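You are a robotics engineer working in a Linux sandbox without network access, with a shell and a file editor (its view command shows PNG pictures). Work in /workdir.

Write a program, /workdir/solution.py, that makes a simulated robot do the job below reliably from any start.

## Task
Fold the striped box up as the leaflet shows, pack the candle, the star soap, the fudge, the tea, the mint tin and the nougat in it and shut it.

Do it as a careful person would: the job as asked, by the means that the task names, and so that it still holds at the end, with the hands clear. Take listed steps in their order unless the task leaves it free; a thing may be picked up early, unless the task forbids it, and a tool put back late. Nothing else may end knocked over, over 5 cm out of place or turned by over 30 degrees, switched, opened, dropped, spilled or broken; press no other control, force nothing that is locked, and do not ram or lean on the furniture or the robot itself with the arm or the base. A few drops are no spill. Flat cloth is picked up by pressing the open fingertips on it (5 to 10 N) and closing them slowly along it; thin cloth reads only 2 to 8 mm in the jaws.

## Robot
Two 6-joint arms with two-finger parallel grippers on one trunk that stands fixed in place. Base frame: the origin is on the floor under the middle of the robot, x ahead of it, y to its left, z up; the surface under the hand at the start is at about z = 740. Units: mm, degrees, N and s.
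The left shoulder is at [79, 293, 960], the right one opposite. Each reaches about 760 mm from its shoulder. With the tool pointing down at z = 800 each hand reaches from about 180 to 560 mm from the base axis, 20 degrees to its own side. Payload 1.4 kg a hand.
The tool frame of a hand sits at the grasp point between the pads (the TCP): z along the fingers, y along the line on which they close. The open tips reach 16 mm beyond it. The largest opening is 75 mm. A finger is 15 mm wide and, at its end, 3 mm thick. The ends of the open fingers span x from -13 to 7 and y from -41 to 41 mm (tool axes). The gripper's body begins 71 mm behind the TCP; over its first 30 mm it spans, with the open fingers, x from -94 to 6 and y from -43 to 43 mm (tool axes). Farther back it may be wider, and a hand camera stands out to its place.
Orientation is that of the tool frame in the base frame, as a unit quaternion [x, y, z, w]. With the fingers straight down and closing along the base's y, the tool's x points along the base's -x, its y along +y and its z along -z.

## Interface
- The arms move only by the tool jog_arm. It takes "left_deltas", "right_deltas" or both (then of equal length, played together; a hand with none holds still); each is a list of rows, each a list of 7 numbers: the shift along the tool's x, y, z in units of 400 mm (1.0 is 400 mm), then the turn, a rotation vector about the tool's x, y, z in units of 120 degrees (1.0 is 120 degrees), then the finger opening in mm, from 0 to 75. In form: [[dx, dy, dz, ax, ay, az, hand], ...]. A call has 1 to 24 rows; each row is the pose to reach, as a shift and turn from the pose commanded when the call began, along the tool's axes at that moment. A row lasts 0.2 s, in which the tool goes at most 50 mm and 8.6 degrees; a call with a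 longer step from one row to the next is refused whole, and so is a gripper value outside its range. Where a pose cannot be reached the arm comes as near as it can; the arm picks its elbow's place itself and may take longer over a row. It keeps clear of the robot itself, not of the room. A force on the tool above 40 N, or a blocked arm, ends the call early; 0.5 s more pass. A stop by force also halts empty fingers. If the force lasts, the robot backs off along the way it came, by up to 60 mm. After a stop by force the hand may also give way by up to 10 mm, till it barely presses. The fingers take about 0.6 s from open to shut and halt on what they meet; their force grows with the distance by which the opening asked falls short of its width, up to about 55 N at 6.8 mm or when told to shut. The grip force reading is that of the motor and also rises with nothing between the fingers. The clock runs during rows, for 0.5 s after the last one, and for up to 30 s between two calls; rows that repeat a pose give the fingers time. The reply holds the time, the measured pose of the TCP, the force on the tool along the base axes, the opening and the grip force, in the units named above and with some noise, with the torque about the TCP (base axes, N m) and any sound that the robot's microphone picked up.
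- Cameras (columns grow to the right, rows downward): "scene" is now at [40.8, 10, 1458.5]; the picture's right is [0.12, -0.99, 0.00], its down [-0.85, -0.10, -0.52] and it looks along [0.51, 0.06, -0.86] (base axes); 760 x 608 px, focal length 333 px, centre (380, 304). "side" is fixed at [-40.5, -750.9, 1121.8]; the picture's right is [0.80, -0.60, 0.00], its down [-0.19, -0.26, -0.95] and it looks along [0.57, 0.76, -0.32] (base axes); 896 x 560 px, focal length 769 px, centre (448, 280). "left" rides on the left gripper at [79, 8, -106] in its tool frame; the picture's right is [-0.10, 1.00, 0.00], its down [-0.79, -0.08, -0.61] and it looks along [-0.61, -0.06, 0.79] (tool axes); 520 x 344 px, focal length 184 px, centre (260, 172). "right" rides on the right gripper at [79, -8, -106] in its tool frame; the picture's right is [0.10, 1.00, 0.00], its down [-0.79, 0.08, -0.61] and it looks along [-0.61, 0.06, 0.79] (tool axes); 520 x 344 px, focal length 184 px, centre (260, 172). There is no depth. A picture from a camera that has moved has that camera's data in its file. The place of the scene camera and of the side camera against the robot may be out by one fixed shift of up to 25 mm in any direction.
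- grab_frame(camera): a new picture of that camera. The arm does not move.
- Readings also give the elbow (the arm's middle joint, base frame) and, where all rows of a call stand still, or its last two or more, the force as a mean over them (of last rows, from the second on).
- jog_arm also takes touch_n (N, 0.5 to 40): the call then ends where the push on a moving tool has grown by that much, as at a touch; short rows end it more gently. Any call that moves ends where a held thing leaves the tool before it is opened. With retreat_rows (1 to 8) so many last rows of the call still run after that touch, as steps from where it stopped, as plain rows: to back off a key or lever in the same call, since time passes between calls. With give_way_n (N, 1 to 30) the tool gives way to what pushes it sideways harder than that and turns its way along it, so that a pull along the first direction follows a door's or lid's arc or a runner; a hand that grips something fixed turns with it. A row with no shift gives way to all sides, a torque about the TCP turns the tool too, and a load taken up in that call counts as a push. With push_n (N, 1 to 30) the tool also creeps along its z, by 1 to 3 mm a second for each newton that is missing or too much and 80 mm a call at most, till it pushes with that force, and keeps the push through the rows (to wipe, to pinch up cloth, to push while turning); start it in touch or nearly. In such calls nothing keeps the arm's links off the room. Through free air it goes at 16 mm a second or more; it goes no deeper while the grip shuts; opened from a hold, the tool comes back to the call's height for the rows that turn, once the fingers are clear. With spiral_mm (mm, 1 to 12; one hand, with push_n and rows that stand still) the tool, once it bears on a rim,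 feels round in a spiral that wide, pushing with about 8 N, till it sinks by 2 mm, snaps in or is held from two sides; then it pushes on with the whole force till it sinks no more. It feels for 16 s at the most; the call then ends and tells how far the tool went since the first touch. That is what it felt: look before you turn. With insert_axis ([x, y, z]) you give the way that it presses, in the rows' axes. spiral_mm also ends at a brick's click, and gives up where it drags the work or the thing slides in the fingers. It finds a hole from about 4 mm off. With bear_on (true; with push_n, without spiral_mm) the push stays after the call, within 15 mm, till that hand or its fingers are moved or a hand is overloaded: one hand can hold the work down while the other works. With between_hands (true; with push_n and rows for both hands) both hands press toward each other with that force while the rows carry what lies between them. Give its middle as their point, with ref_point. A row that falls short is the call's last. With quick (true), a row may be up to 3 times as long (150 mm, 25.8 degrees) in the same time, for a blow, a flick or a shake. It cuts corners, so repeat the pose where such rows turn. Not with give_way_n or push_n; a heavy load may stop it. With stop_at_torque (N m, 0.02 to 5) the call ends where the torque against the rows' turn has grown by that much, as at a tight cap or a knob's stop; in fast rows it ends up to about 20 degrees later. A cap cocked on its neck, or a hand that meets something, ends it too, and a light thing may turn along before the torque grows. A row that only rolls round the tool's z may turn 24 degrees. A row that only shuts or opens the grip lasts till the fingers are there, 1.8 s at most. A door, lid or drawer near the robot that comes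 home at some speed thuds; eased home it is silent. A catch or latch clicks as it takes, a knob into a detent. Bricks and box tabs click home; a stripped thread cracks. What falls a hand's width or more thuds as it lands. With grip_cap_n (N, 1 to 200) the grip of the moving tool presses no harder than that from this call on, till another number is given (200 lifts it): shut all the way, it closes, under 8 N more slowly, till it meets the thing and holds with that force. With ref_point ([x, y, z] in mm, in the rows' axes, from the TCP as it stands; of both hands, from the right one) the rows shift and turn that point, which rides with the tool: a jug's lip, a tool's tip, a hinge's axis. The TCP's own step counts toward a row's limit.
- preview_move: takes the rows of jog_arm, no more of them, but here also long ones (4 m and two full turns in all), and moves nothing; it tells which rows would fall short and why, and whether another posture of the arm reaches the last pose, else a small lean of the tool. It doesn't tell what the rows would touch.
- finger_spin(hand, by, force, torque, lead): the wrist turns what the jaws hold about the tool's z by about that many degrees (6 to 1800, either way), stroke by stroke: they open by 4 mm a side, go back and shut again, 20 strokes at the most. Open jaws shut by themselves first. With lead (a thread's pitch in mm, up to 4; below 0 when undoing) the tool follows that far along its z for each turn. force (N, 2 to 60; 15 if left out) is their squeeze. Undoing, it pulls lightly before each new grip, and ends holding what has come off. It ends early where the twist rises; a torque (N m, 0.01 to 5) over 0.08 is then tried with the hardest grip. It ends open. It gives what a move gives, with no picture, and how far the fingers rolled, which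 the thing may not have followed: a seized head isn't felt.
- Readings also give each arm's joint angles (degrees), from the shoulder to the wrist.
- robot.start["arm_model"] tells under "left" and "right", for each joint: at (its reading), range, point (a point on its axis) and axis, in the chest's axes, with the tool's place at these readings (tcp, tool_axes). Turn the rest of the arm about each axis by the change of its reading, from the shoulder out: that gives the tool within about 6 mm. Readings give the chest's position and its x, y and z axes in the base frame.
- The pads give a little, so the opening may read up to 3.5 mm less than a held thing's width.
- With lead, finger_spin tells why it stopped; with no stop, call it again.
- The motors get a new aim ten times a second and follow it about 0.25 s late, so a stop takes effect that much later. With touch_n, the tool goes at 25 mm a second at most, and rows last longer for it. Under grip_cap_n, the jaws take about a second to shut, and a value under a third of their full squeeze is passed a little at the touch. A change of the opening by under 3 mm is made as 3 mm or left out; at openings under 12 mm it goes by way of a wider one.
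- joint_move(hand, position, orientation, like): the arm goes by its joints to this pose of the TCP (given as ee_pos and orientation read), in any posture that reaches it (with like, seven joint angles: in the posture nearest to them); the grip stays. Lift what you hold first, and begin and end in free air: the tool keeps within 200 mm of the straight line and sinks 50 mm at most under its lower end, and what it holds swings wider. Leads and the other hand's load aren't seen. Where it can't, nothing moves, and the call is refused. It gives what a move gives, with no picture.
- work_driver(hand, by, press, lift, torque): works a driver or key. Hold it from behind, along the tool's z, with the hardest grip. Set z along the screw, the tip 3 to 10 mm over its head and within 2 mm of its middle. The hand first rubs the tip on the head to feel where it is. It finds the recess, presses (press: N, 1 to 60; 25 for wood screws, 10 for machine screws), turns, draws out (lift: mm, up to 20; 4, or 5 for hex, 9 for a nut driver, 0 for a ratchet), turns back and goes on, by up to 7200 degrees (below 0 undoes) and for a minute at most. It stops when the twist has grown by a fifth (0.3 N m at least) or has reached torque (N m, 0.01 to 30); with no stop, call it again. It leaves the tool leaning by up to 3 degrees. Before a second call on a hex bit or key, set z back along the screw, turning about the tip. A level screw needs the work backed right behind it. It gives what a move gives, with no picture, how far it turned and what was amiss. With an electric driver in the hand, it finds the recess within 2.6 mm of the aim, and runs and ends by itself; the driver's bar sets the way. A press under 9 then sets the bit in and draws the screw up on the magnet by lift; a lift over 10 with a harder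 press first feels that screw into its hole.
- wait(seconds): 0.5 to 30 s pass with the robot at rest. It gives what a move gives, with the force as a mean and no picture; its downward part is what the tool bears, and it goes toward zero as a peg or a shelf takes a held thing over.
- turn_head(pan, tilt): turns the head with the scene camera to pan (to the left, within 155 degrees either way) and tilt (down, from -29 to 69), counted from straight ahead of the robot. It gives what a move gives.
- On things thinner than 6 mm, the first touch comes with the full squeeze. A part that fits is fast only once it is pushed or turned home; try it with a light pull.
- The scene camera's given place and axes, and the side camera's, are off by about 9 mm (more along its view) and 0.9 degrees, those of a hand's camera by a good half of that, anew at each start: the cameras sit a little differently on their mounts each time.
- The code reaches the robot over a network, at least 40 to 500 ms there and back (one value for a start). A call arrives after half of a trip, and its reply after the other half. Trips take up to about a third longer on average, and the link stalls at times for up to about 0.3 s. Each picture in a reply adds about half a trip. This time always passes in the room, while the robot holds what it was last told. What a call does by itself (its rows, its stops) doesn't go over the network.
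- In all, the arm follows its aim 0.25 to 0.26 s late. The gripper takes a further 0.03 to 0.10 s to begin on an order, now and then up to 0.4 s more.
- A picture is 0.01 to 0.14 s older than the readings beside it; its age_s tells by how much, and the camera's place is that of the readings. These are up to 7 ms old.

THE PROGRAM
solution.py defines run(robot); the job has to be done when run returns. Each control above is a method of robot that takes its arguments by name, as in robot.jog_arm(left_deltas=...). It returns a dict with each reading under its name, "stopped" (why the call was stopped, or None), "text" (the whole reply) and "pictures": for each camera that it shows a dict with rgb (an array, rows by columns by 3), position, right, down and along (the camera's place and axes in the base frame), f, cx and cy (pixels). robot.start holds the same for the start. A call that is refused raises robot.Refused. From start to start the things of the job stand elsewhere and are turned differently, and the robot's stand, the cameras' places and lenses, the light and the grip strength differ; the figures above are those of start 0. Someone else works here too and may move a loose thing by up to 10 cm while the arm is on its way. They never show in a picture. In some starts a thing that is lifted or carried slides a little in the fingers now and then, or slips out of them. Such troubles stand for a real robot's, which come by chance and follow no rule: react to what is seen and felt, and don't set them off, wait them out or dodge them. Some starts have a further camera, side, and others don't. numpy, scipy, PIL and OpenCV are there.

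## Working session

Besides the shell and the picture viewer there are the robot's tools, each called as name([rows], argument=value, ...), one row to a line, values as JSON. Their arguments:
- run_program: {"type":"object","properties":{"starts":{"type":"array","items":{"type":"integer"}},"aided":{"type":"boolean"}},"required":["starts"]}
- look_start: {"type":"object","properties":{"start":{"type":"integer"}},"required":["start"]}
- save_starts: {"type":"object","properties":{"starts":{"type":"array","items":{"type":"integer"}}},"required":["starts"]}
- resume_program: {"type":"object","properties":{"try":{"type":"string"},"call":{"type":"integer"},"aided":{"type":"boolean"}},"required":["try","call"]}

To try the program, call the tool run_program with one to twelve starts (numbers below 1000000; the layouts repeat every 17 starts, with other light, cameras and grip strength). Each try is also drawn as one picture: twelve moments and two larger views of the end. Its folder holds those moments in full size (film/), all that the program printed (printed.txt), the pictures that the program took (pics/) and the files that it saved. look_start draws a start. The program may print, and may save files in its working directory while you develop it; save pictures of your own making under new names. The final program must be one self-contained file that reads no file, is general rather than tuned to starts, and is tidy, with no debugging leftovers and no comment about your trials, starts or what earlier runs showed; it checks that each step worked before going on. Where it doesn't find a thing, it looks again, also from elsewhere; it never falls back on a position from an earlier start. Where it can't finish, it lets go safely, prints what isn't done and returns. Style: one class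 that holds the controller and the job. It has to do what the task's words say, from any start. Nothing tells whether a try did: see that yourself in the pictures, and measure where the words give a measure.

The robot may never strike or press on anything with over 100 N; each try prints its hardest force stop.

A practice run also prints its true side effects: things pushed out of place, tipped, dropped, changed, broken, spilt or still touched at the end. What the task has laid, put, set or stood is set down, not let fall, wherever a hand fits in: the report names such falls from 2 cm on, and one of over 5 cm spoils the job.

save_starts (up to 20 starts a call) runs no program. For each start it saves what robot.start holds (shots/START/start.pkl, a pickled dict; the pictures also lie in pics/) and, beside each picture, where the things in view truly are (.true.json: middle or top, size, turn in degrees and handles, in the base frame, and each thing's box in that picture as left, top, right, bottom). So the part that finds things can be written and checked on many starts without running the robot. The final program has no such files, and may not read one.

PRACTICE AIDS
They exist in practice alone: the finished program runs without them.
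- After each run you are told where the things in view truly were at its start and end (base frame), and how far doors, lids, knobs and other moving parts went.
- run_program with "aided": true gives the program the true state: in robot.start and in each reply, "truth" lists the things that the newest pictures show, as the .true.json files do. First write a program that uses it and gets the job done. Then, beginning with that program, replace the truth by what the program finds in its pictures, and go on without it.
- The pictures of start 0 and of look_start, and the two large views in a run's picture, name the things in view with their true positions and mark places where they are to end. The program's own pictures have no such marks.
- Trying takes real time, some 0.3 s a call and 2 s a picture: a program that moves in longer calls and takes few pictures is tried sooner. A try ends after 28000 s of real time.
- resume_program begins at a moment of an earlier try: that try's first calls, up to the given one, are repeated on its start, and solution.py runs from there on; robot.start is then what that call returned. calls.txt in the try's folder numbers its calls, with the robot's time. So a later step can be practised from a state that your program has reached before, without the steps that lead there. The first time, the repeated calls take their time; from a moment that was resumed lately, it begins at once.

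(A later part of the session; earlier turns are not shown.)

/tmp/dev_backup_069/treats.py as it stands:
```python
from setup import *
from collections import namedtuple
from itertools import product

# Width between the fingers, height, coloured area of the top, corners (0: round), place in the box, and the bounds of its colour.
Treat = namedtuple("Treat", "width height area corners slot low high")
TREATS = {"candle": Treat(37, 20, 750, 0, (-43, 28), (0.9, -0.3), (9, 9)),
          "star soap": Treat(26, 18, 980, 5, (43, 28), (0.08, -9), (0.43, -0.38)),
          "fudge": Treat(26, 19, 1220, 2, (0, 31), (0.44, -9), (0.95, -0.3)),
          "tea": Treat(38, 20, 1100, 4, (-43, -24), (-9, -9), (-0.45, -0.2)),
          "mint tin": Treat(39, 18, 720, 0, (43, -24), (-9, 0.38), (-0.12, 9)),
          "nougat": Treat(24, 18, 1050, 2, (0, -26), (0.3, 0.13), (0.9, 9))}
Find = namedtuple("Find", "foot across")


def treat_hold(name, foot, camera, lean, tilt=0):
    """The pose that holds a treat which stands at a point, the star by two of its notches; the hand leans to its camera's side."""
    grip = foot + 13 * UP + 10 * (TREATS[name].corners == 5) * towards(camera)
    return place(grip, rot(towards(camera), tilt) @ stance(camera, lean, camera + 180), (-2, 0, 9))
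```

```bash
cd /workdir; ls dev; wc -l dev/*.py; cat dev/dev2.py
```

```text
L
M
O
S
__pycache__
cal0.py
cal1.py
cal2.py
cal3.py
cal4.py
cals.pkl
core.py
dev2.py
dry.py
dv.py
ed.py
ev.py
evfit.py
evs.py
fold.py
fold_old.txt
lg.py
lib.py
lid.py
lint.py
model.py
mont.py
off.py
ov.py
pack.py
setup.py
setup_old.txt
sight.py
st.py
tr.py
treats.py
    26 dev/cal0.py
    27 dev/cal1.py
    31 dev/cal2.py
    57 dev/cal3.py
    61 dev/cal4.py
   265 dev/core.py
    63 dev/dev2.py
    55 dev/dry.py
    46 dev/dv.py
     8 dev/ed.py
    16 dev/ev.py
    24 dev/evfit.py
    26 dev/evs.py
   285 dev/fold.py
    16 dev/lg.py
   110 dev/lib.py
   143 dev/lid.py
    24 dev/lint.py
    84 dev/model.py
    18 dev/mont.py
    23 dev/off.py
    23 dev/ov.py
   178 dev/pack.py
   494 dev/setup.py
   311 dev/sight.py
    28 dev/st.py
    11 dev/tr.py
    20 dev/treats.py
  2473 total
import glob,pickle,os,sys,time,traceback
import numpy as np
from sight import *
np.set_printoptions(precision=1,suppress=True,linewidth=220)
TN={'right side':'near side','left side':'far side','right front ear':'near front ear','left front ear':'far front ear','right back ear':'near back ear','left back ear':'far back ear','front wall':'front','wall top':'top','inner wall':'inner','back wall':'back','lid':'lid','lid flap':'flap','right lid wing':'near wing','left lid wing':'far wing'}
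SH=lambda k:''.join(w[0] for w in k.split()) if ' ' in k else k
def dev(Base):
  class Dev(Base):
    def __init__(s,robot,resume=None):
        s.log=[]; s.n=0; s.clicks=0; s.carrying=False; s.treats={}; s.truth={}; s.f=open('log.txt','a'); s.robot=robot; s.state=robot.start
        if resume: s.__dict__.update(pickle.load(open(glob.glob('/workdir/runs/%s/%s.state'%tuple(resume.split(':')))[0],'rb')))
        else: super().__init__(robot)
        s.upd(robot.start)
    def keep(s,name):
        pickle.dump({k:v for k,v in s.__dict__.items() if k not in('robot','log','f','state')},open(f'{name}.state','wb'))
    def say(s,*a): print(f"{s.n} {s.state['t']:.0f}s",*[f'{x:.1f}' if isinstance(x,float) and abs(x)>=1.01 else x for x in a],file=s.f,flush=True)
    def upd(s,r):
        for t in r.get('truth',[]): s.truth[t['name'].replace('striped box ','')]=t
    def call(s,name,**k):
        try: r=super().call(name,**k)
        except s.robot.Refused as e: s.say('REFUSED',name,e); raise
        s.n+=1; s.upd(r)
        extra=[l for l in r['text'].split('\n') if not l.startswith(('left_','right_','chest','head','t:','taken','stops so far')) and 'joints allow' not in l]
        if extra: s.say('   #',str(extra)[:150])
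        s.append(dict(name=name,n=s.n,pic=r.get('pictures'),state={a:b for a,b in s.state.items() if a not in('pictures','truth','text')},ang=s.tang(),box=s.box,angles=dict(s.angles),tb=s.truth.get('striped box')))
        return r
    def append(s,e):
        with open('steps.pkl','ab') as f: pickle.dump(e,f)
    def save(s): pickle.dump((s.log,{k:getattr(s,k,None) for k in ('offset','mount','head','tint','arm','free','clear','board','edge')}),open('log.pkl','wb'))
    def snap(s,cam): s.look(cam)
    def lies(s,name):
        if name in s.truth:
            t=s.truth[name]; B=s.truth['striped box']; s.say("  lies",name, apply(inv(pose(B["centre"], rot("z", B["yaw"]))), t["centre"]), t["tilt"], s.tb())
    def short(s,k): return SH(k)
    def tang(s): return {TN.get(k,k):t['now'] for k,t in s.truth.items() if 'now' in t}
    def ta(s): return ' '.join(f'{SH(k)}={v:.0f}' for k,v in s.tang().items() if abs(v)>1.5)
    def tb(s):
        t=s.truth.get('striped box'); return t and f"[{t['centre'][0]:.0f} {t['centre'][1]:.0f} {t['centre'][2]-741:.0f} y{t['yaw']:.0f} t{t['tilt']}]"
    def rep(s,tag,h='right'):
        tip=apply(inv(s.box),s.tip(h)); G=apply(s.here(h),[0,0,16])
        s.say(tag,'tip',tip,'e',tip-G,'F',(s.box[:3,:3].T@s.force(h)).round(),'w',s.state[h+'_width'],s.state[h+'_grasp_force'],s.ta(),s.tb())
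  return Dev
def runner(Base,job,resume=None):
    def run(robot):
        b=dev(Base)(robot,resume)
        try: job(b)
        except Exception: b.say(' | '.join(l.strip()[-110:] for l in traceback.format_exc().split('\n') if 'File' in l or l[:1].isalpha())[-520:])
        finally: b.save()
    return run

def agenda(lo=0,hi=99):
    def job(b):
        for i,(what,step,panels) in enumerate(b.agenda()):
            if lo<=i<hi:
                b.attempt(step,panels); b.keep(str(i+1)); b.say('DONE',what,b.ta(),b.tb())
    return job

def load(run):
    d=(glob.glob(f'/workdir/runs/{run}')+glob.glob(f'/workdir/runs/{run}*'))[0]; log,extra=pickle.load(open(d+'/log.pkl','rb'))
    if os.path.exists(d+'/steps.pkl'):
        with open(d+'/steps.pkl','rb') as f:
            while f.peek(1): log.append(pickle.load(f))
    return log,extra
```

```bash
cd /workdir; cat dev/core.py
```

```text
import re
from contextlib import suppress

import cv2
import numpy as np
from scipy.spatial.transform import Rotation

HANDS = ("left", "right")
U, V, UP = np.eye(3)
DOWN = np.diag([-1.0, 1.0, -1.0])
JOINTS = [0, 1, 3, 4, 5, 6]
STIFFNESS = np.array([220.0, 350.0, 190.0, 22.0, 14.0, 11.0])
SAG = np.array([0.0, 0.08, 0.03, 0.55, 0.9, 0.0])


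def pose(p=(0, 0, 0), R=np.eye(3)):
    T = np.zeros(np.broadcast_shapes(np.shape(p)[:-1], R.shape[:-2]) + (4, 4))
    T[..., :3, :3], T[..., :3, 3], T[..., 3, 3] = R, p, 1
    return T


def dot(a, b):
    return (a * b).sum(-1, keepdims=True)


def cross(a, b):
    return a[..., [1, 2, 0]] * b[..., [2, 0, 1]] - a[..., [2, 0, 1]] * b[..., [1, 2, 0]]


def unit(v):
    v = np.asarray(v, float)
    return v / np.linalg.norm(v, axis=-1, keepdims=True)


def rot(axis, degrees):
    axis = np.eye(3)["xyz".index(axis)] if isinstance(axis, str) else unit(axis)
    return cv2.Rodrigues(axis * np.radians(degrees))[0]


def rotvec(R):
    return np.degrees(Rotation.from_matrix(R).as_rotvec())


def inv(T):
    return pose(-T[:3, :3].T @ T[:3, 3], T[:3, :3].T)


def apply(T, points):
    return np.asarray(points, float) @ np.swapaxes(T[..., :3, :3], -1, -2) + (T[..., None, :3, 3] if np.ndim(points) > 1 else T[..., :3, 3])


def about(point, axis, degrees):
    R = rot(axis, degrees)
    return pose(np.asarray(point, float) - R @ point, R)


def twist(x):
    return pose(x[:3], cv2.Rodrigues(np.radians(np.asarray(x[3:6], float)))[0])


def blend(A, B, share):
    turn = Rotation.from_matrix(A[:3, :3].T @ B[:3, :3]).as_rotvec() * share
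    return pose(A[:3, 3] + share * (B[:3, 3] - A[:3, 3]), A[:3, :3] @ cv2.Rodrigues(turn)[0])


def steps(A, B, shift, turn):
    D = inv(A) @ B
    return int(np.ceil(max(np.linalg.norm(D[:3, 3]) / shift, np.linalg.norm(rotvec(D[:3, :3])) / turn, 0.01)))


def aim(fingers, camera):
    z = unit(fingers)
    x = unit(np.asarray(camera, float) - z * (z @ camera))
    return np.c_[x, np.cross(z, x), z]


def place(point, R, tip=(0, 0, 16)):
    return pose(np.asarray(point, float) - R @ np.asarray(tip, float), R)


def sin(degrees):
    return np.sin(np.radians(degrees))


def cos(degrees):
    return np.cos(np.radians(degrees))


def atan(y, x):
    return np.degrees(np.arctan2(y, x))


def acos(x):
    return np.degrees(np.arccos(np.clip(x, -1, 1)))


class Trouble(Exception):
    pass


class Core:
    def __init__(self, robot, model=None):
        self.robot = robot
        self.state = robot.start
        self.clicks = 0
        self.carrying = False
        model = model or robot.start["arm_model"]
        self.arm = {h: self.read_arm(model[h], robot.start["chest position"]) for h in HANDS}
        self.offset = {h: np.zeros(6) for h in HANDS}
        self.sent = {h: self.reading(h) for h in HANDS}
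        self.grip = {h: 75.0 for h in HANDS}
        self.load = {h: np.zeros(3) for h in HANDS}
        self.goal = {h: self.hand(h) for h in HANDS}

    @staticmethod
    def read_arm(model, chest):
        at = np.array(model["at"])[JOINTS]
        p = np.array(model["point"])[JOINTS] + [0, 0, round(chest[2], -1)]
        axes = unit(np.array(model["axis"])[JOINTS])
        wrist = p[5] + axes[5] * ((p[4] - p[5]) @ axes[5])
        out = unit(np.r_[p[3, :2] - p[0, :2], 0])
        fore = p[3] - p[2]
        tcp = np.array(model["tcp"]) + [0, 0, round(chest[2], -1)]
        return dict(base=np.r_[p[0, :2], p[1, 2]], shoulder=(p[1] - p[0]) @ out,
                    upper=np.linalg.norm(p[2] - p[1]), fore=np.linalg.norm(fore),
                    kink=atan(fore @ out, fore[2]) - at[1] - at[2],
                    neck=np.linalg.norm(wrist - p[3]), wrist=np.array(model["tool_axes"]) @ (wrist - tcp),
                    range=np.array(model["range"])[JOINTS])

    def chain(self, h, q):
        """The hand's pose, and a point and an axis for each joint, at these joint angles."""
        a, (turn, lift, bend, bow, swing, roll) = self.arm[h], np.moveaxis(q, -1, 0)[..., None]
        out, left = cos(turn) * U + sin(turn) * V, cos(turn) * V - sin(turn) * U
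        lean = lambda angle: sin(angle) * out + cos(angle) * UP
        pitch = lift + bend + bow
        shoulder = a["base"] + a["shoulder"] * out
        elbow = shoulder + a["upper"] * lean(lift)
        knuckle = elbow + a["fore"] * lean(lift + bend + a["kink"])
        wrist = knuckle + a["neck"] * lean(pitch)
        z, pivot = lean(pitch) * sin(swing) + left * cos(swing), lean(pitch + 90)
        x = pivot * cos(roll) + cross(z, pivot) * sin(roll)
        R = np.stack([x, cross(z, x), z], -1)
        return (pose(wrist - R @ a["wrist"], R), np.stack([a["base"] + 0 * z, shoulder, elbow, knuckle, wrist, wrist], -2),
                np.stack([UP + 0 * z, left, left, left, pivot, z], -2))

    def solve(self, h, T):
        """The joint angles for a pose; one that is too far away gets an elbow beyond its range."""
        a, x, z = self.arm[h], T[..., :3, 0], T[..., :3, 2]
        w = apply(T, a["wrist"]) - a["base"]
        turn = atan(dot(w, V), dot(w, U))
        out, left = cos(turn) * U + sin(turn) * V, cos(turn) * V - sin(turn) * U
        pitch = atan(dot(z, out), dot(z, UP)) % 360
        r, s = dot(w, out) - a["shoulder"] - a["neck"] * sin(pitch), dot(w, UP) - a["neck"] * cos(pitch)
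        c = (r * r + s * s - a["upper"] ** 2 - a["fore"] ** 2) / (2 * a["upper"] * a["fore"])
        bend = acos(c) - 1000 * np.maximum(c - 0.94, 0)
        lift = atan(r, s) - atan(a["fore"] * sin(bend), a["upper"] + a["fore"] * cos(bend))
        pivot = cos(pitch) * out - sin(pitch) * UP
        roll = atan(dot(x, cross(z, pivot)), dot(x, pivot))
        return np.concatenate([turn, lift, bend - a["kink"], pitch - lift - bend + a["kink"], acos(dot(z, left)), roll], -1)

    def margin(self, h, q):
        low, high = self.arm[h]["range"].T
        return np.minimum(np.minimum(q - low, high - q).min(-1), q[..., 2] + self.arm[h]["kink"] - 20)

    def torques(self, h, q, force):
        """What the arm's weight, and a force at the fingertips, put on each joint (N m)."""
        T, points, axes = self.chain(h, q)
        torque = lambda point, push: dot(cross(point[..., None, :] - points, push), axes)[..., 0] / 1000
        masses = [(1, points[..., 1:3, :].mean(-2), 1.3), (2, points[..., 2:4, :].mean(-2), 1.0),
                  (4, points[..., 4, :], 0.85), (5, apply(T, [-40, 0, -90]), 0.65)]
        return sum((np.arange(6) <= j) * torque(middle, -9.8 * mass * UP) for j, middle, mass in masses), torque(apply(T, [0, 0, 16]), force)

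    def true_pose(self, h, read):
        q = self.solve(h, read)
        return self.chain(h, q + self.offset[h] + SAG * self.torques(h, q, 0 * UP)[0])[0]

    def command(self, h, T, force=0 * UP):
        q = self.solve(h, T)
        weight, push = self.torques(h, q, force)
        q = q - self.offset[h] - SAG * weight + np.degrees(push / STIFFNESS)
        return self.chain(h, q)[0], q

    def within_reach(self, h, T, force):
        """The command for a true pose; at the edge of its reach the hand turns about its fingertips as little as need be."""
        for turn in range(0, 31, 2):
            for axis in np.r_[np.eye(3), -np.eye(3)]:
                C, q = self.command(h, about(apply(T, [0, 0, 16]), axis, turn) @ T, force)
                if self.margin(h, q) > 0.5:
                    return C
        raise Trouble(f"the {h} hand can't reach {T[:3, 3].round()}")

    def reading(self, h):
        return pose(self.state[h + "_ee_pos"], Rotation.from_quat(self.state[h + "_orientation"]).as_matrix())

    def hand(self, h):
        return self.true_pose(h, self.reading(h))

    def force(self, h):
        return np.array(self.state.get(h + "_mean force", self.state[h + "_wrist_force"]))

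    def call(self, name, **args):
        reply = getattr(self.robot, name)(**args)
        if "t" in reply:
            self.state = reply
            self.clicks += sum(line.count("click") for line in reply["text"].splitlines() if line.startswith("heard"))
        return reply

    def play(self, rows, grips=None, **options):
        """Runs lists of commanded poses, one list a hand. Raises Trouble where they are cut short."""
        count = max(map(len, rows.values()))
        fill = lambda items: list(items) + list(items[-1:]) * (count - len(items))
        todo = {h: list(zip(fill(poses), fill((grips or {}).get(h) or [self.grip[h]]))) for h, poses in rows.items()}
        while any(todo.values()):
            gap, args = max(steps(self.sent[h], todo[h][0][0], 49, 8.5) for h in rows), {}
            for h in rows:
                T, width = todo[h][0]
                todo[h] = [(blend(self.sent[h], T, k / gap), width) for k in range(1, gap)] + todo[h]
                deltas = [(inv(self.sent[h]) @ T, width) for T, width in todo[h][:24]]
                args[h + "_deltas"] = [[*map(float, D[:3, 3] / 400), *map(float, rotvec(D[:3, :3]) / 120), float(np.clip(w, 0, 75))] for D, w in deltas]
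            reply = self.call("jog_arm", **args, **options)
            why = reply["stopped"] or next((line for line in reply["text"].splitlines() if "out of reach" in line or "blocked" in line), None)
            for h in rows:
                T, self.grip[h] = todo[h][:24][-1]
                self.sent[h] = self.reading(h) if why else T
            for h in HANDS if why else ():
                self.sync(h)
            done = 24
            if why and "held thing left" in why and not self.carrying:
                done = min(int(re.search(r"row (\d+)", reply["text"]).group(1)), *map(len, todo.values())) - 1
            elif why:
                for h in rows:
                    self.goal[h], self.load[h], self.grip[h] = self.true_pose(h, self.sent[h]), np.zeros(3), self.state[h + "_width"]
                raise Trouble(why)
            todo = {h: left[done:] for h, left in todo.items()}
        return reply

    def plan(self, h, path, grip=None, force=None, step=40, turn=7.5):
        """Rows through true poses in straight lines; grip and force (the push, base axes) hold for the end or for each pose."""
        path = [path] if isinstance(path, np.ndarray) and path.ndim == 2 else list(path)
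        force = np.zeros(3) if force is None else np.asarray(force, float)
        forces = force if force.ndim == 2 else np.linspace(self.load[h], force, len(path) + 1)[1:]
        gradual = np.ndim(grip) > 0
        grips = grip if gradual else [self.grip[h] if grip is None else grip] * len(path)
        rows, widths = [self.sent[h]], []
        last, push, width = self.goal[h], self.load[h], self.grip[h]
        for T, next_push, next_width in zip(path, forces, grips):
            count = steps(last, T, step, turn)
            for share in np.arange(1, count + 1) / count:
                C = self.within_reach(h, blend(last, T, share), push + share * (next_push - push))
                parts = steps(rows[-1], C, 48, 8.4)
                rows += [blend(rows[-1], C, k / parts) for k in range(1, parts + 1)]
                widths += [width + share * (next_width - width) if gradual else next_width] * parts
            last, push, width = T, next_push, next_width
        self.goal[h], self.load[h] = last, push
        return rows[1:], widths

    def move(self, h, path, grip=None, force=None, step=40, turn=7.5, rest=0, **options):
        rows, widths = self.plan(h, path, grip, force, step, turn)
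        return self.play({h: rows + rows[-1:] * rest}, {h: widths}, **options)

    def sync(self, h):
        """Makes the robot's commanded pose the one that the program keeps."""
        T = self.sent[h]
        with suppress(self.robot.Refused):
            self.call("joint_move", hand=h, position=T[:3, 3].tolist(), orientation=Rotation.from_matrix(T[:3, :3]).as_quat().tolist())
```

```bash
cd /workdir; cat dev/sight.py; cat dev/treats.py
```

```text
from core import *
from scipy.optimize import least_squares

TABLE = 740.0
CARD = 1.5


def mirrored(points):
    return [(-u, v) for u, v in points[::-1]]


def symmetric(points):
    return points + mirrored(points)


def cut_blank():
    """The panels of the blank as name: (parent, point on the crease, fold axis, outline); v runs from front to lid."""
    panels = {"base": (None, (0, 0), (1, 0), symmetric([(91, -69.5), (91, 69.5)])),
              "front": ("base", (0, -69.5), (-1, 0), symmetric([(91, -121.5), (91, -69.5)])),
              "top": ("front", (0, -121.5), (-1, 0), symmetric([(88.5, -126.4), (88.5, -121.5)])),
              "inner": ("top", (0, -126.4), (-1, 0), symmetric([(85.3, -176.8), (88.5, -126.4)])),
              "back": ("base", (0, 69.5), (1, 0), symmetric([(91, 69.5), (91, 122.5)])),
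              "lid": ("back", (0, 122.5), (1, 0), symmetric([(87.7, 122.5), (87.7, 254)])),
              "flap": ("lid", (0, 254), (1, 0), symmetric([(82, 254), (72, 299.3)]))}
    for s, end, way in ((1, "near", list), (-1, "far", mirrored)):
        side = end + " side"
        panels[side] = ("base", (91 * s, 0), (0, -s), way([(91, -67.2), (143, -67.2), (143, 67.2), (91, 67.2)]))
        panels[end + " front ear"] = (side, (0, -67.2), (-1, 0), way([(92.3, -127.3), (130.5, -127.3), (141.2, -108), (141.2, -67.2), (92.3, -67.2)]))
        panels[end + " back ear"] = (side, (0, 67.2), (1, 0), way([(92.3, 67.2), (141.2, 67.2), (141.2, 103), (130.5, 124), (92.3, 124)]))
        panels[end + " wing"] = ("lid", (87.7 * s, 0), (0, -s), way([(87.7, 124.5), (103.9, 130.5), (118.4, 146), (132.5, 174.5), (132.5, 232.4), (87.7, 250)]))
    return panels


PANELS = cut_blank()


def frames(angles):
    """Where each panel lies in the frame of the box."""
    found = {"base": pose(UP * CARD / 2)}
    for name, (parent, point, axis, _) in list(PANELS.items())[1:]:
        found[name] = found[parent] @ about([*point, 0], [*axis, 0], angles.get(name, 0))
    return found


def carried(name, by):
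    return name is not None and (name == by or carried(PANELS[name][0], by))


def rim(step):
    """Points along all panel edges: panel, place and outward normal, in the flat blank."""
    names, points, normals = [], [], []
    for name, (_, _, _, outline) in PANELS.items():
        for a, b in zip(np.array(outline, float), np.roll(outline, -1, 0)):
            count = int(np.linalg.norm(b - a) / step)
            for i in range(count):
                names.append(name)
                points.append([*(a + (b - a) * (i + 0.5) / count), 0])
                normals.append(unit([b[1] - a[1], a[0] - b[0], 0]))
    return np.array(names), np.array(points), np.array(normals)


RIM = rim(5)


def covered(eye, points, placed):
    """Which lines of sight, from the eye through the points, meet a panel."""
    met = np.zeros(len(points), bool)
    for name, T in placed.items():
        start, way = apply(inv(T), eye), (points - eye) @ T[:3, :3]
        far = -start[2] / np.where(abs(way[:, 2]) < 1e-9, 1e-9, way[:, 2])
        spot = start[:2] + far[:, None] * way[:, :2]
        outline = np.array(PANELS[name][3], float)
        edge, reach = np.roll(outline, -1, 0) - outline, spot[:, None] - outline
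        met |= (far > 0) & (edge[:, 0] * reach[..., 1] - edge[:, 1] * reach[..., 0] > -0.5 * np.linalg.norm(edge, axis=1)).all(1)
    return met


def project(view, C, points):
    local = (np.asarray(points, float) - C[:3, 3]) @ C[:3, :3]
    return local[..., :2] / np.maximum(local[..., 2:], 1) * view["f"] + view["centre"]


def rays(view, C, pixels):
    flat = (np.asarray(pixels, float) - view["centre"]) / view["f"]
    return np.concatenate([flat, np.ones_like(flat[..., :1])], -1) @ C[:3, :3].T


def sample(image, pixels):
    return cv2.remap(image, np.clip(pixels, -9, 9999).astype(np.float32), None, cv2.INTER_LINEAR)


def blur(image, sigma):
    return cv2.GaussianBlur(image, (0, 0), sigma)


def level(T):
    return pose([*T[:2, 3], TABLE], rot("z", heading(T[:3, 0])))


def heading(v):
    return atan(v[1], v[0])


def nudge(x, pivot):
    return pose(pivot) @ twist(x) @ pose(-np.asarray(pivot, float))


def nominal_mount(h):
    s = 1 if h == "left" else -1
    u, _, v = np.linalg.svd([[-0.097 * s, -0.787, -0.609], [0.995, -0.077 * s, -0.06 * s], [0, -0.612, 0.791]])
    return pose([79.5, 7.77 * s, -106.3], u @ v)


class Sight(Core):
    def __init__(self, robot, model=None):
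        super().__init__(robot, model)
        self.mount = {h: nominal_mount(h) for h in HANDS}
        self.head = np.eye(4)
        self.tint = {}
        self.box = None
        self.angles = dict.fromkeys(list(PANELS)[1:], 0.0)
        self.sightings, self.tips, self.stands = [], [], []
        self.errors = np.zeros(30)

    # Pictures

    def look(self, camera):
        return self.prepare(camera, self.call("grab_frame", camera=camera)["pictures"][camera])

    def prepare(self, camera, picture):
        """Adds to a picture its colours relative to the table's, which the camera's cast doesn't change."""
        rgb = np.asarray(picture["rgb"], np.float32) + 1
        chroma = lambda image: np.log(image[..., ::2] / image[..., 1:2])
        soft, fine = chroma(blur(rgb, 2.0)), chroma(blur(rgb, 0.8))
        light = blur(rgb.mean(2), 1.5)
        if camera not in self.tint:
            green = -soft.sum(2)
            pale = (light > 80) & (soft[..., 0] < -0.02) & (soft[..., 1] < -0.01) & (green < 0.4)
            top = pale & (green > np.percentile(green[pale], 50))
            self.tint[camera] = np.median(soft[top], 0), np.median(light[top])
        tint, bright = self.tint[camera]
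        soft, fine = soft - tint, fine - tint
        lit = cv2.erode((light > 0.35 * bright).astype(np.float32), np.ones((3, 3)))
        card = np.clip((soft[..., 1] - 0.45 * abs(soft[..., 0] - 0.02) - 0.035) / 0.02, -1, 1) * lit
        given = pose(picture["position"], np.c_[picture["right"], picture["down"], picture["along"]])
        return dict(camera=camera, given=given, f=picture["f"], centre=np.array([picture["cx"], picture["cy"]]) - 0.5,
                    joints={h: self.solve(h, self.reading(h)) for h in HANDS},
                    rgb=rgb, chroma=soft, lit=lit, card=card, paler=np.clip(fine[..., 1] + 0.5 * fine[..., 0], -0.05, 0.18))

    def camera(self, view):
        h = view["camera"]
        if h not in HANDS:
            return view["given"] @ self.head
        return self.true_pose(h, view["given"] @ inv(nominal_mount(h))) @ self.mount[h]

    def silhouette(self, view, C, angles):
        """The rim points that a camera sees against the background, with their pixels and outward directions.

        Walls that a hand's camera sees at a glance are left out: they take on the table's colour."""
        placed = frames(angles)
        names, flat, normals = RIM
        T = np.array([placed[name] for name in names])
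        points = np.einsum("nij,nj->ni", T[:, :3, :3], flat) + T[:, :3, 3]
        out, face = np.einsum("nij,nj->ni", T[:, :3, :3], normals), T[:, :3, 2]
        pixels = project(view, C, points)
        along = project(view, C, points + np.cross(face, out)) - pixels
        across = unit(np.c_[along[:, 1], -along[:, 0]] + 1e-9)
        across *= np.sign(((project(view, C, points + out) - pixels) * across).sum(1))[:, None]
        points = points + face * CARD / 2 * np.sign(((project(view, C, points + face) - pixels) * across).sum(1))[:, None]
        keep = ((points - C[:3, 3]) @ C[:3, 2] > 30) & (abs(pixels - view["centre"]) < view["centre"] + 40).all(1)
        for gap in (2, 6):
            keep &= ~covered(C[:3, 3], C[:3, 3] + rays(view, C, pixels + gap * across), placed)
        inside = C[:3, 3] + rays(view, C, pixels - 2 * across)
        facing = lambda name, T: T[:3, 2] @ unit(C[:3, 3] - apply(T, [*np.mean(PANELS[name][3], 0), 0]))
        dim = {name: T for name, T in placed.items() if view["camera"] in HANDS and abs(T[2, 2]) < 0.5 and -0.35 < facing(name, T) < 0.15}
        keep &= covered(C[:3, 3], inside, placed) & ~covered(C[:3, 3], inside, dim) & ~np.isin(names, list(dim))
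        return names[keep], points[keep], project(view, C, points[keep]), across[keep], placed

    @staticmethod
    def edges(view, pixels, across, reach):
        """How far from each pixel, along its direction, the card ends; and where that could be seen at all."""
        spots = pixels[:, None] + across[:, None] * np.arange(-reach - 3, reach + 4)[:, None]
        step = cv2.filter2D(sample(view["paler"], spots), -1, np.array([[1, 1, 1, 0, -1, -1, -1]]) / 3)[:, 3:-3]
        clear = cv2.erode(sample(view["lit"], spots), np.ones((1, 7)))[:, 3:-3] > 0.99
        step = step * clear
        rows, best = np.arange(len(step)), np.clip((step * np.hanning(6 * reach + 1)[2 * reach:4 * reach + 1]).argmax(1), 1, 2 * reach - 1)
        before, peak, after = step[rows, best - 1], step[rows, best], step[rows, best + 1]
        shift = best - reach + np.clip(0.5 * (before - after) / np.minimum(before - 2 * peak + after, -1e-6), -1, 1)
        green = np.linalg.norm(sample(view["chroma"], spots[:, -2:-1])[:, 0], axis=1) < 0.07
        on_card = sample(view["card"], spots[:, -2:-1])[:, 0] > 0.5
        return shift, peak > 0.045, clear[:, reach] & (green | on_card)

    def fit(self, view, C, angles, spread, free=None, pivot=(0, 0, 0), reaches=(14, 9, 6, 4, 3, 3)):
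        """Fits the camera's pose in the box's frame, and the free angles, to the outline of the card."""
        free = free or {}
        x, weight = np.zeros(6 + len(free)), np.diag(1 / np.square([*spread, *free.values()]))
        result = dict(C=C, angles=angles, guess=angles, share=0, count=0, sigma=dict(free), information=np.zeros((6, 6)))
        for reach in reaches:
            seen, now = nudge(x, pivot) @ C, {**angles, **{name: angles[name] + x[6 + i] for i, name in enumerate(free)}}
            names, points, pixels, across, placed = self.silhouette(view, seen, now)
            if len(points) < 10:
                return result
            shift, found, open_to_view = self.edges(view, pixels, across, reach)
            local = (points - seen[:3, 3]) @ seen[:3, :3]
            slope = np.c_[across, -(across * local[:, :2]).sum(1) / local[:, 2]] * view["f"] / local[:, 2:] @ seen[:3, :3].T
            J = [-slope, -np.radians(np.cross(points - pivot - x[:3], slope))]
            for name in free:
                _, point, axis, _ = PANELS[name]
                sweep = np.cross(placed[name][:3, :3] @ [*axis, 0], points - apply(placed[name], [*point, 0]))
                J.append((np.radians((sweep * slope).sum(1)) * [carried(other, name) for other in names])[:, None])
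            J, scale, change = np.hstack(J), max(reach / 4, 0.7), np.zeros_like(x)
            for _ in range(6):
                miss = shift - J @ change
                trust = found / (scale ** 2 + miss ** 2) / 4
                information = J.T @ (J * trust[:, None])
                change = np.linalg.solve(information + weight, J.T @ (trust * shift) - weight @ x)
            x = x + change
        good = found & (abs(miss) < 1.5)
        sigma = np.sqrt(np.diag(np.linalg.inv(information + weight)))
        return dict(C=nudge(x, pivot) @ C, angles={**angles, **{name: angles[name] + x[6 + i] for i, name in enumerate(free)}}, guess=angles,
                    share=(good & open_to_view).sum() / max(open_to_view.sum(), 1), count=good.sum(),
                    sigma=dict(zip(free, sigma[6:])), information=information[:6, :6], doubt=sigma[:6])

    def search(self, view, C, angles, radius, turn, step=8):
        """Slides and turns the box over the table to where the picture shows card inside its outline and none outside."""
        _, points, pixels, across, _ = self.silhouette(view, C, angles)
        if len(points) < 10:
            return C
        depth = ((points - C[:3, 3]) @ C[:3, 2])[:, None]
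        pick = slice(None, None, len(points) // 120 + 1)
        inside, outside = ((C[:3, 3] + rays(view, C, pixels + gap * across * view["f"] / depth) * depth)[pick] for gap in (-step, step))
        line = np.arange(-(radius // step), radius // step + 1) * step
        shifts = np.stack([*np.meshgrid(line, line), np.zeros((len(line),) * 2)], -1).reshape(-1, 1, 3)
        best = -np.inf, C
        for angle in np.arange(-(turn // 3), turn // 3 + 1) * 3:
            R = rot("z", angle)
            score = sum(sign * sample(view["card"], project(view, C, ring @ R.T + shifts)).sum(1) for sign, ring in ((1, inside), (-1, outside)))
            score = score - 0.02 * (np.linalg.norm(shifts[:, 0], axis=1) + abs(angle))
            if score.max() > best[0]:
                best = score.max(), inv(pose(shifts[score.argmax(), 0], R)) @ C
        return best[1]

    def from_above(self, view, image, corner, size, z=TABLE, scale=2):
        """A map of a level plane: rows along x and columns along y from the corner, so many mm a cell."""
        x, y = np.meshgrid(*(c + scale * np.arange(s // scale) for c, s in zip(corner, size)), indexing="ij")
        return sample(image, project(view, self.camera(view), np.dstack([x, y, np.full(x.shape, z)])))

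    def find_blank(self, view):
        """The flat blank anywhere on the table, or None."""
        corner = np.array([80, -700])
        card = cv2.morphologyEx((self.from_above(view, view["card"], corner, (800, 1100)) > 0).astype(np.uint8), cv2.MORPH_OPEN, np.ones((7, 7)))
        count, _, stats, middles = cv2.connectedComponentsWithStats(card)
        if count < 2:
            return None
        middle, fits = corner + 2 * middles[1 + stats[1:, 4].argmax()][::-1], []
        for yaw in range(0, 360, 45):
            guess = pose([*middle, TABLE], rot("z", yaw)) @ pose([0, -60, 0])
            C = self.search(view, inv(guess) @ self.camera(view), {}, 64, 24)
            fits.append(self.fit(view, C, {}, (15, 15, 8, 1, 1, 4), reaches=(8, 5, 3, 3)))
        best = max(fits, key=lambda fit: fit["count"])
        return best if best["share"] > 0.7 and best["count"] > 90 else None

    # Calibration

    def note_fingertips(self, view):
        h = view["camera"]
        for side in (-1, 1):
            tip = np.array([5.8, side * (self.state[h + "_width"] / 2 + 1.4), 16])
            left, top = (project(view, self.mount[h], tip) - 16).astype(int)
            patch = cv2.resize(view["rgb"][top:top + 46, left:left + 32].mean(2), None, fx=4, fy=4, interpolation=cv2.INTER_CUBIC)
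            dark, bright = np.percentile(patch[-24:], 5), np.median(patch[:40])
            labels = cv2.connectedComponents((patch < (dark + bright) / 2).astype(np.uint8))[1]
            if bright - dark > 50 and labels[-1].any():
                rows, columns = np.nonzero(labels == np.bincount(labels[-1])[1:].argmax() + 1)
                if rows.min() > 0:
                    apex = np.array([left, top]) + np.array([columns[rows < rows.min() + 4].mean() + 0.5, rows.min()]) / 4 - 0.5
                    self.tips.append((h, tip, (apex - view["centre"]) / view["f"]))

    def note_sighting(self, view, fit):
        loose = np.diag(np.square([0.7, 0.7, 0.5, 0.12, 0.12, 0.15]))
        root = np.linalg.cholesky(np.linalg.inv(np.linalg.inv(fit["information"] + 1e-4 * np.eye(6)) + loose)).T
        self.sightings.append((dict(camera=view["camera"], given=view["given"]), len(self.stands) - 1, fit["C"], root))

    def adopt(self, errors):
        self.errors = errors
        for h, part in zip(HANDS, errors[:24].reshape(2, 12)):
            self.offset[h], self.mount[h] = part[:6], nominal_mount(h) @ twist(part[6:])
        self.head = twist(errors[24:])

    def adjust(self):
        """Finds the joint offsets, the cameras' seats and the blank's stands that agree best with all sightings."""
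        usual = np.array([3, 3, 3, 3, 3, 3, 5, 5, 5, 0.6, 0.6, 0.6] * 2 + [12, 12, 12, 0.9, 0.9, 0.9])
        stand = lambda x, i: self.stands[i] @ twist([*x[30 + 3 * i:32 + 3 * i], 0, 0, 0, x[32 + 3 * i]])

        def misses(x):
            self.adopt(x[:30])
            rows = [x[:30] / usual, x[30:] / 200]
            for view, i, C, root in self.sightings:
                D = inv(stand(x, i)) @ self.camera(view) @ inv(C)
                rows.append(root @ np.r_[D[:3, 3], np.degrees(cv2.Rodrigues(D[:3, :3])[0].ravel())])
            for h, tip, seen in self.tips:
                local = apply(inv(self.mount[h]), tip)
                rows.append((local[:2] / local[2] - seen) * 250)
            return np.concatenate(rows)

        before = {h: self.command(h, self.goal[h])[0] for h in HANDS}
        x = least_squares(misses, np.r_[self.errors, np.zeros(3 * len(self.stands))], loss="soft_l1", f_scale=2, max_nfev=12).x
        self.adopt(x[:30])
        self.stands = [stand(x, i) for i in range(len(self.stands))]
        self.box = self.stands[-1]
        self.goal = {h: self.true_pose(h, before[h]) for h in HANDS}
from setup import *
from collections import namedtuple

# Width between the fingers, height, coloured area of the top, corners (0: round), place in the box, and the bounds of its colour.
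Treat = namedtuple("Treat", "width height area corners slot low high")
TREATS = {"candle": Treat(37, 20, 750, 0, (-43, 28), (0.9, -0.3), (9, 9)),
          "star soap": Treat(26, 18, 980, 5, (43, 28), (0.08, -9), (0.43, -0.38)),
          "fudge": Treat(26, 19, 1220, 2, (0, 31), (0.44, -9), (0.95, -0.3)),
          "tea": Treat(38, 20, 1100, 4, (-43, -24), (-9, -9), (-0.45, -0.2)),
          "mint tin": Treat(39, 18, 720, 0, (43, -24), (-9, 0.38), (-0.12, 9)),
          "nougat": Treat(24, 18, 1050, 2, (0, -26), (0.3, 0.13), (0.9, 9))}
Find = namedtuple("Find", "foot across")


def treat_hold(name, foot, camera, lean, tilt=0):
    """The pose that holds a treat which stands at a point, the star by two of its notches; the hand leans to its camera's side."""
    grip = foot + 13 * UP + 10 * (TREATS[name].corners == 5) * towards(camera)
    return place(grip, rot(towards(camera), tilt) @ stance(camera, lean, camera + 180), (-2, 0, 9))
```

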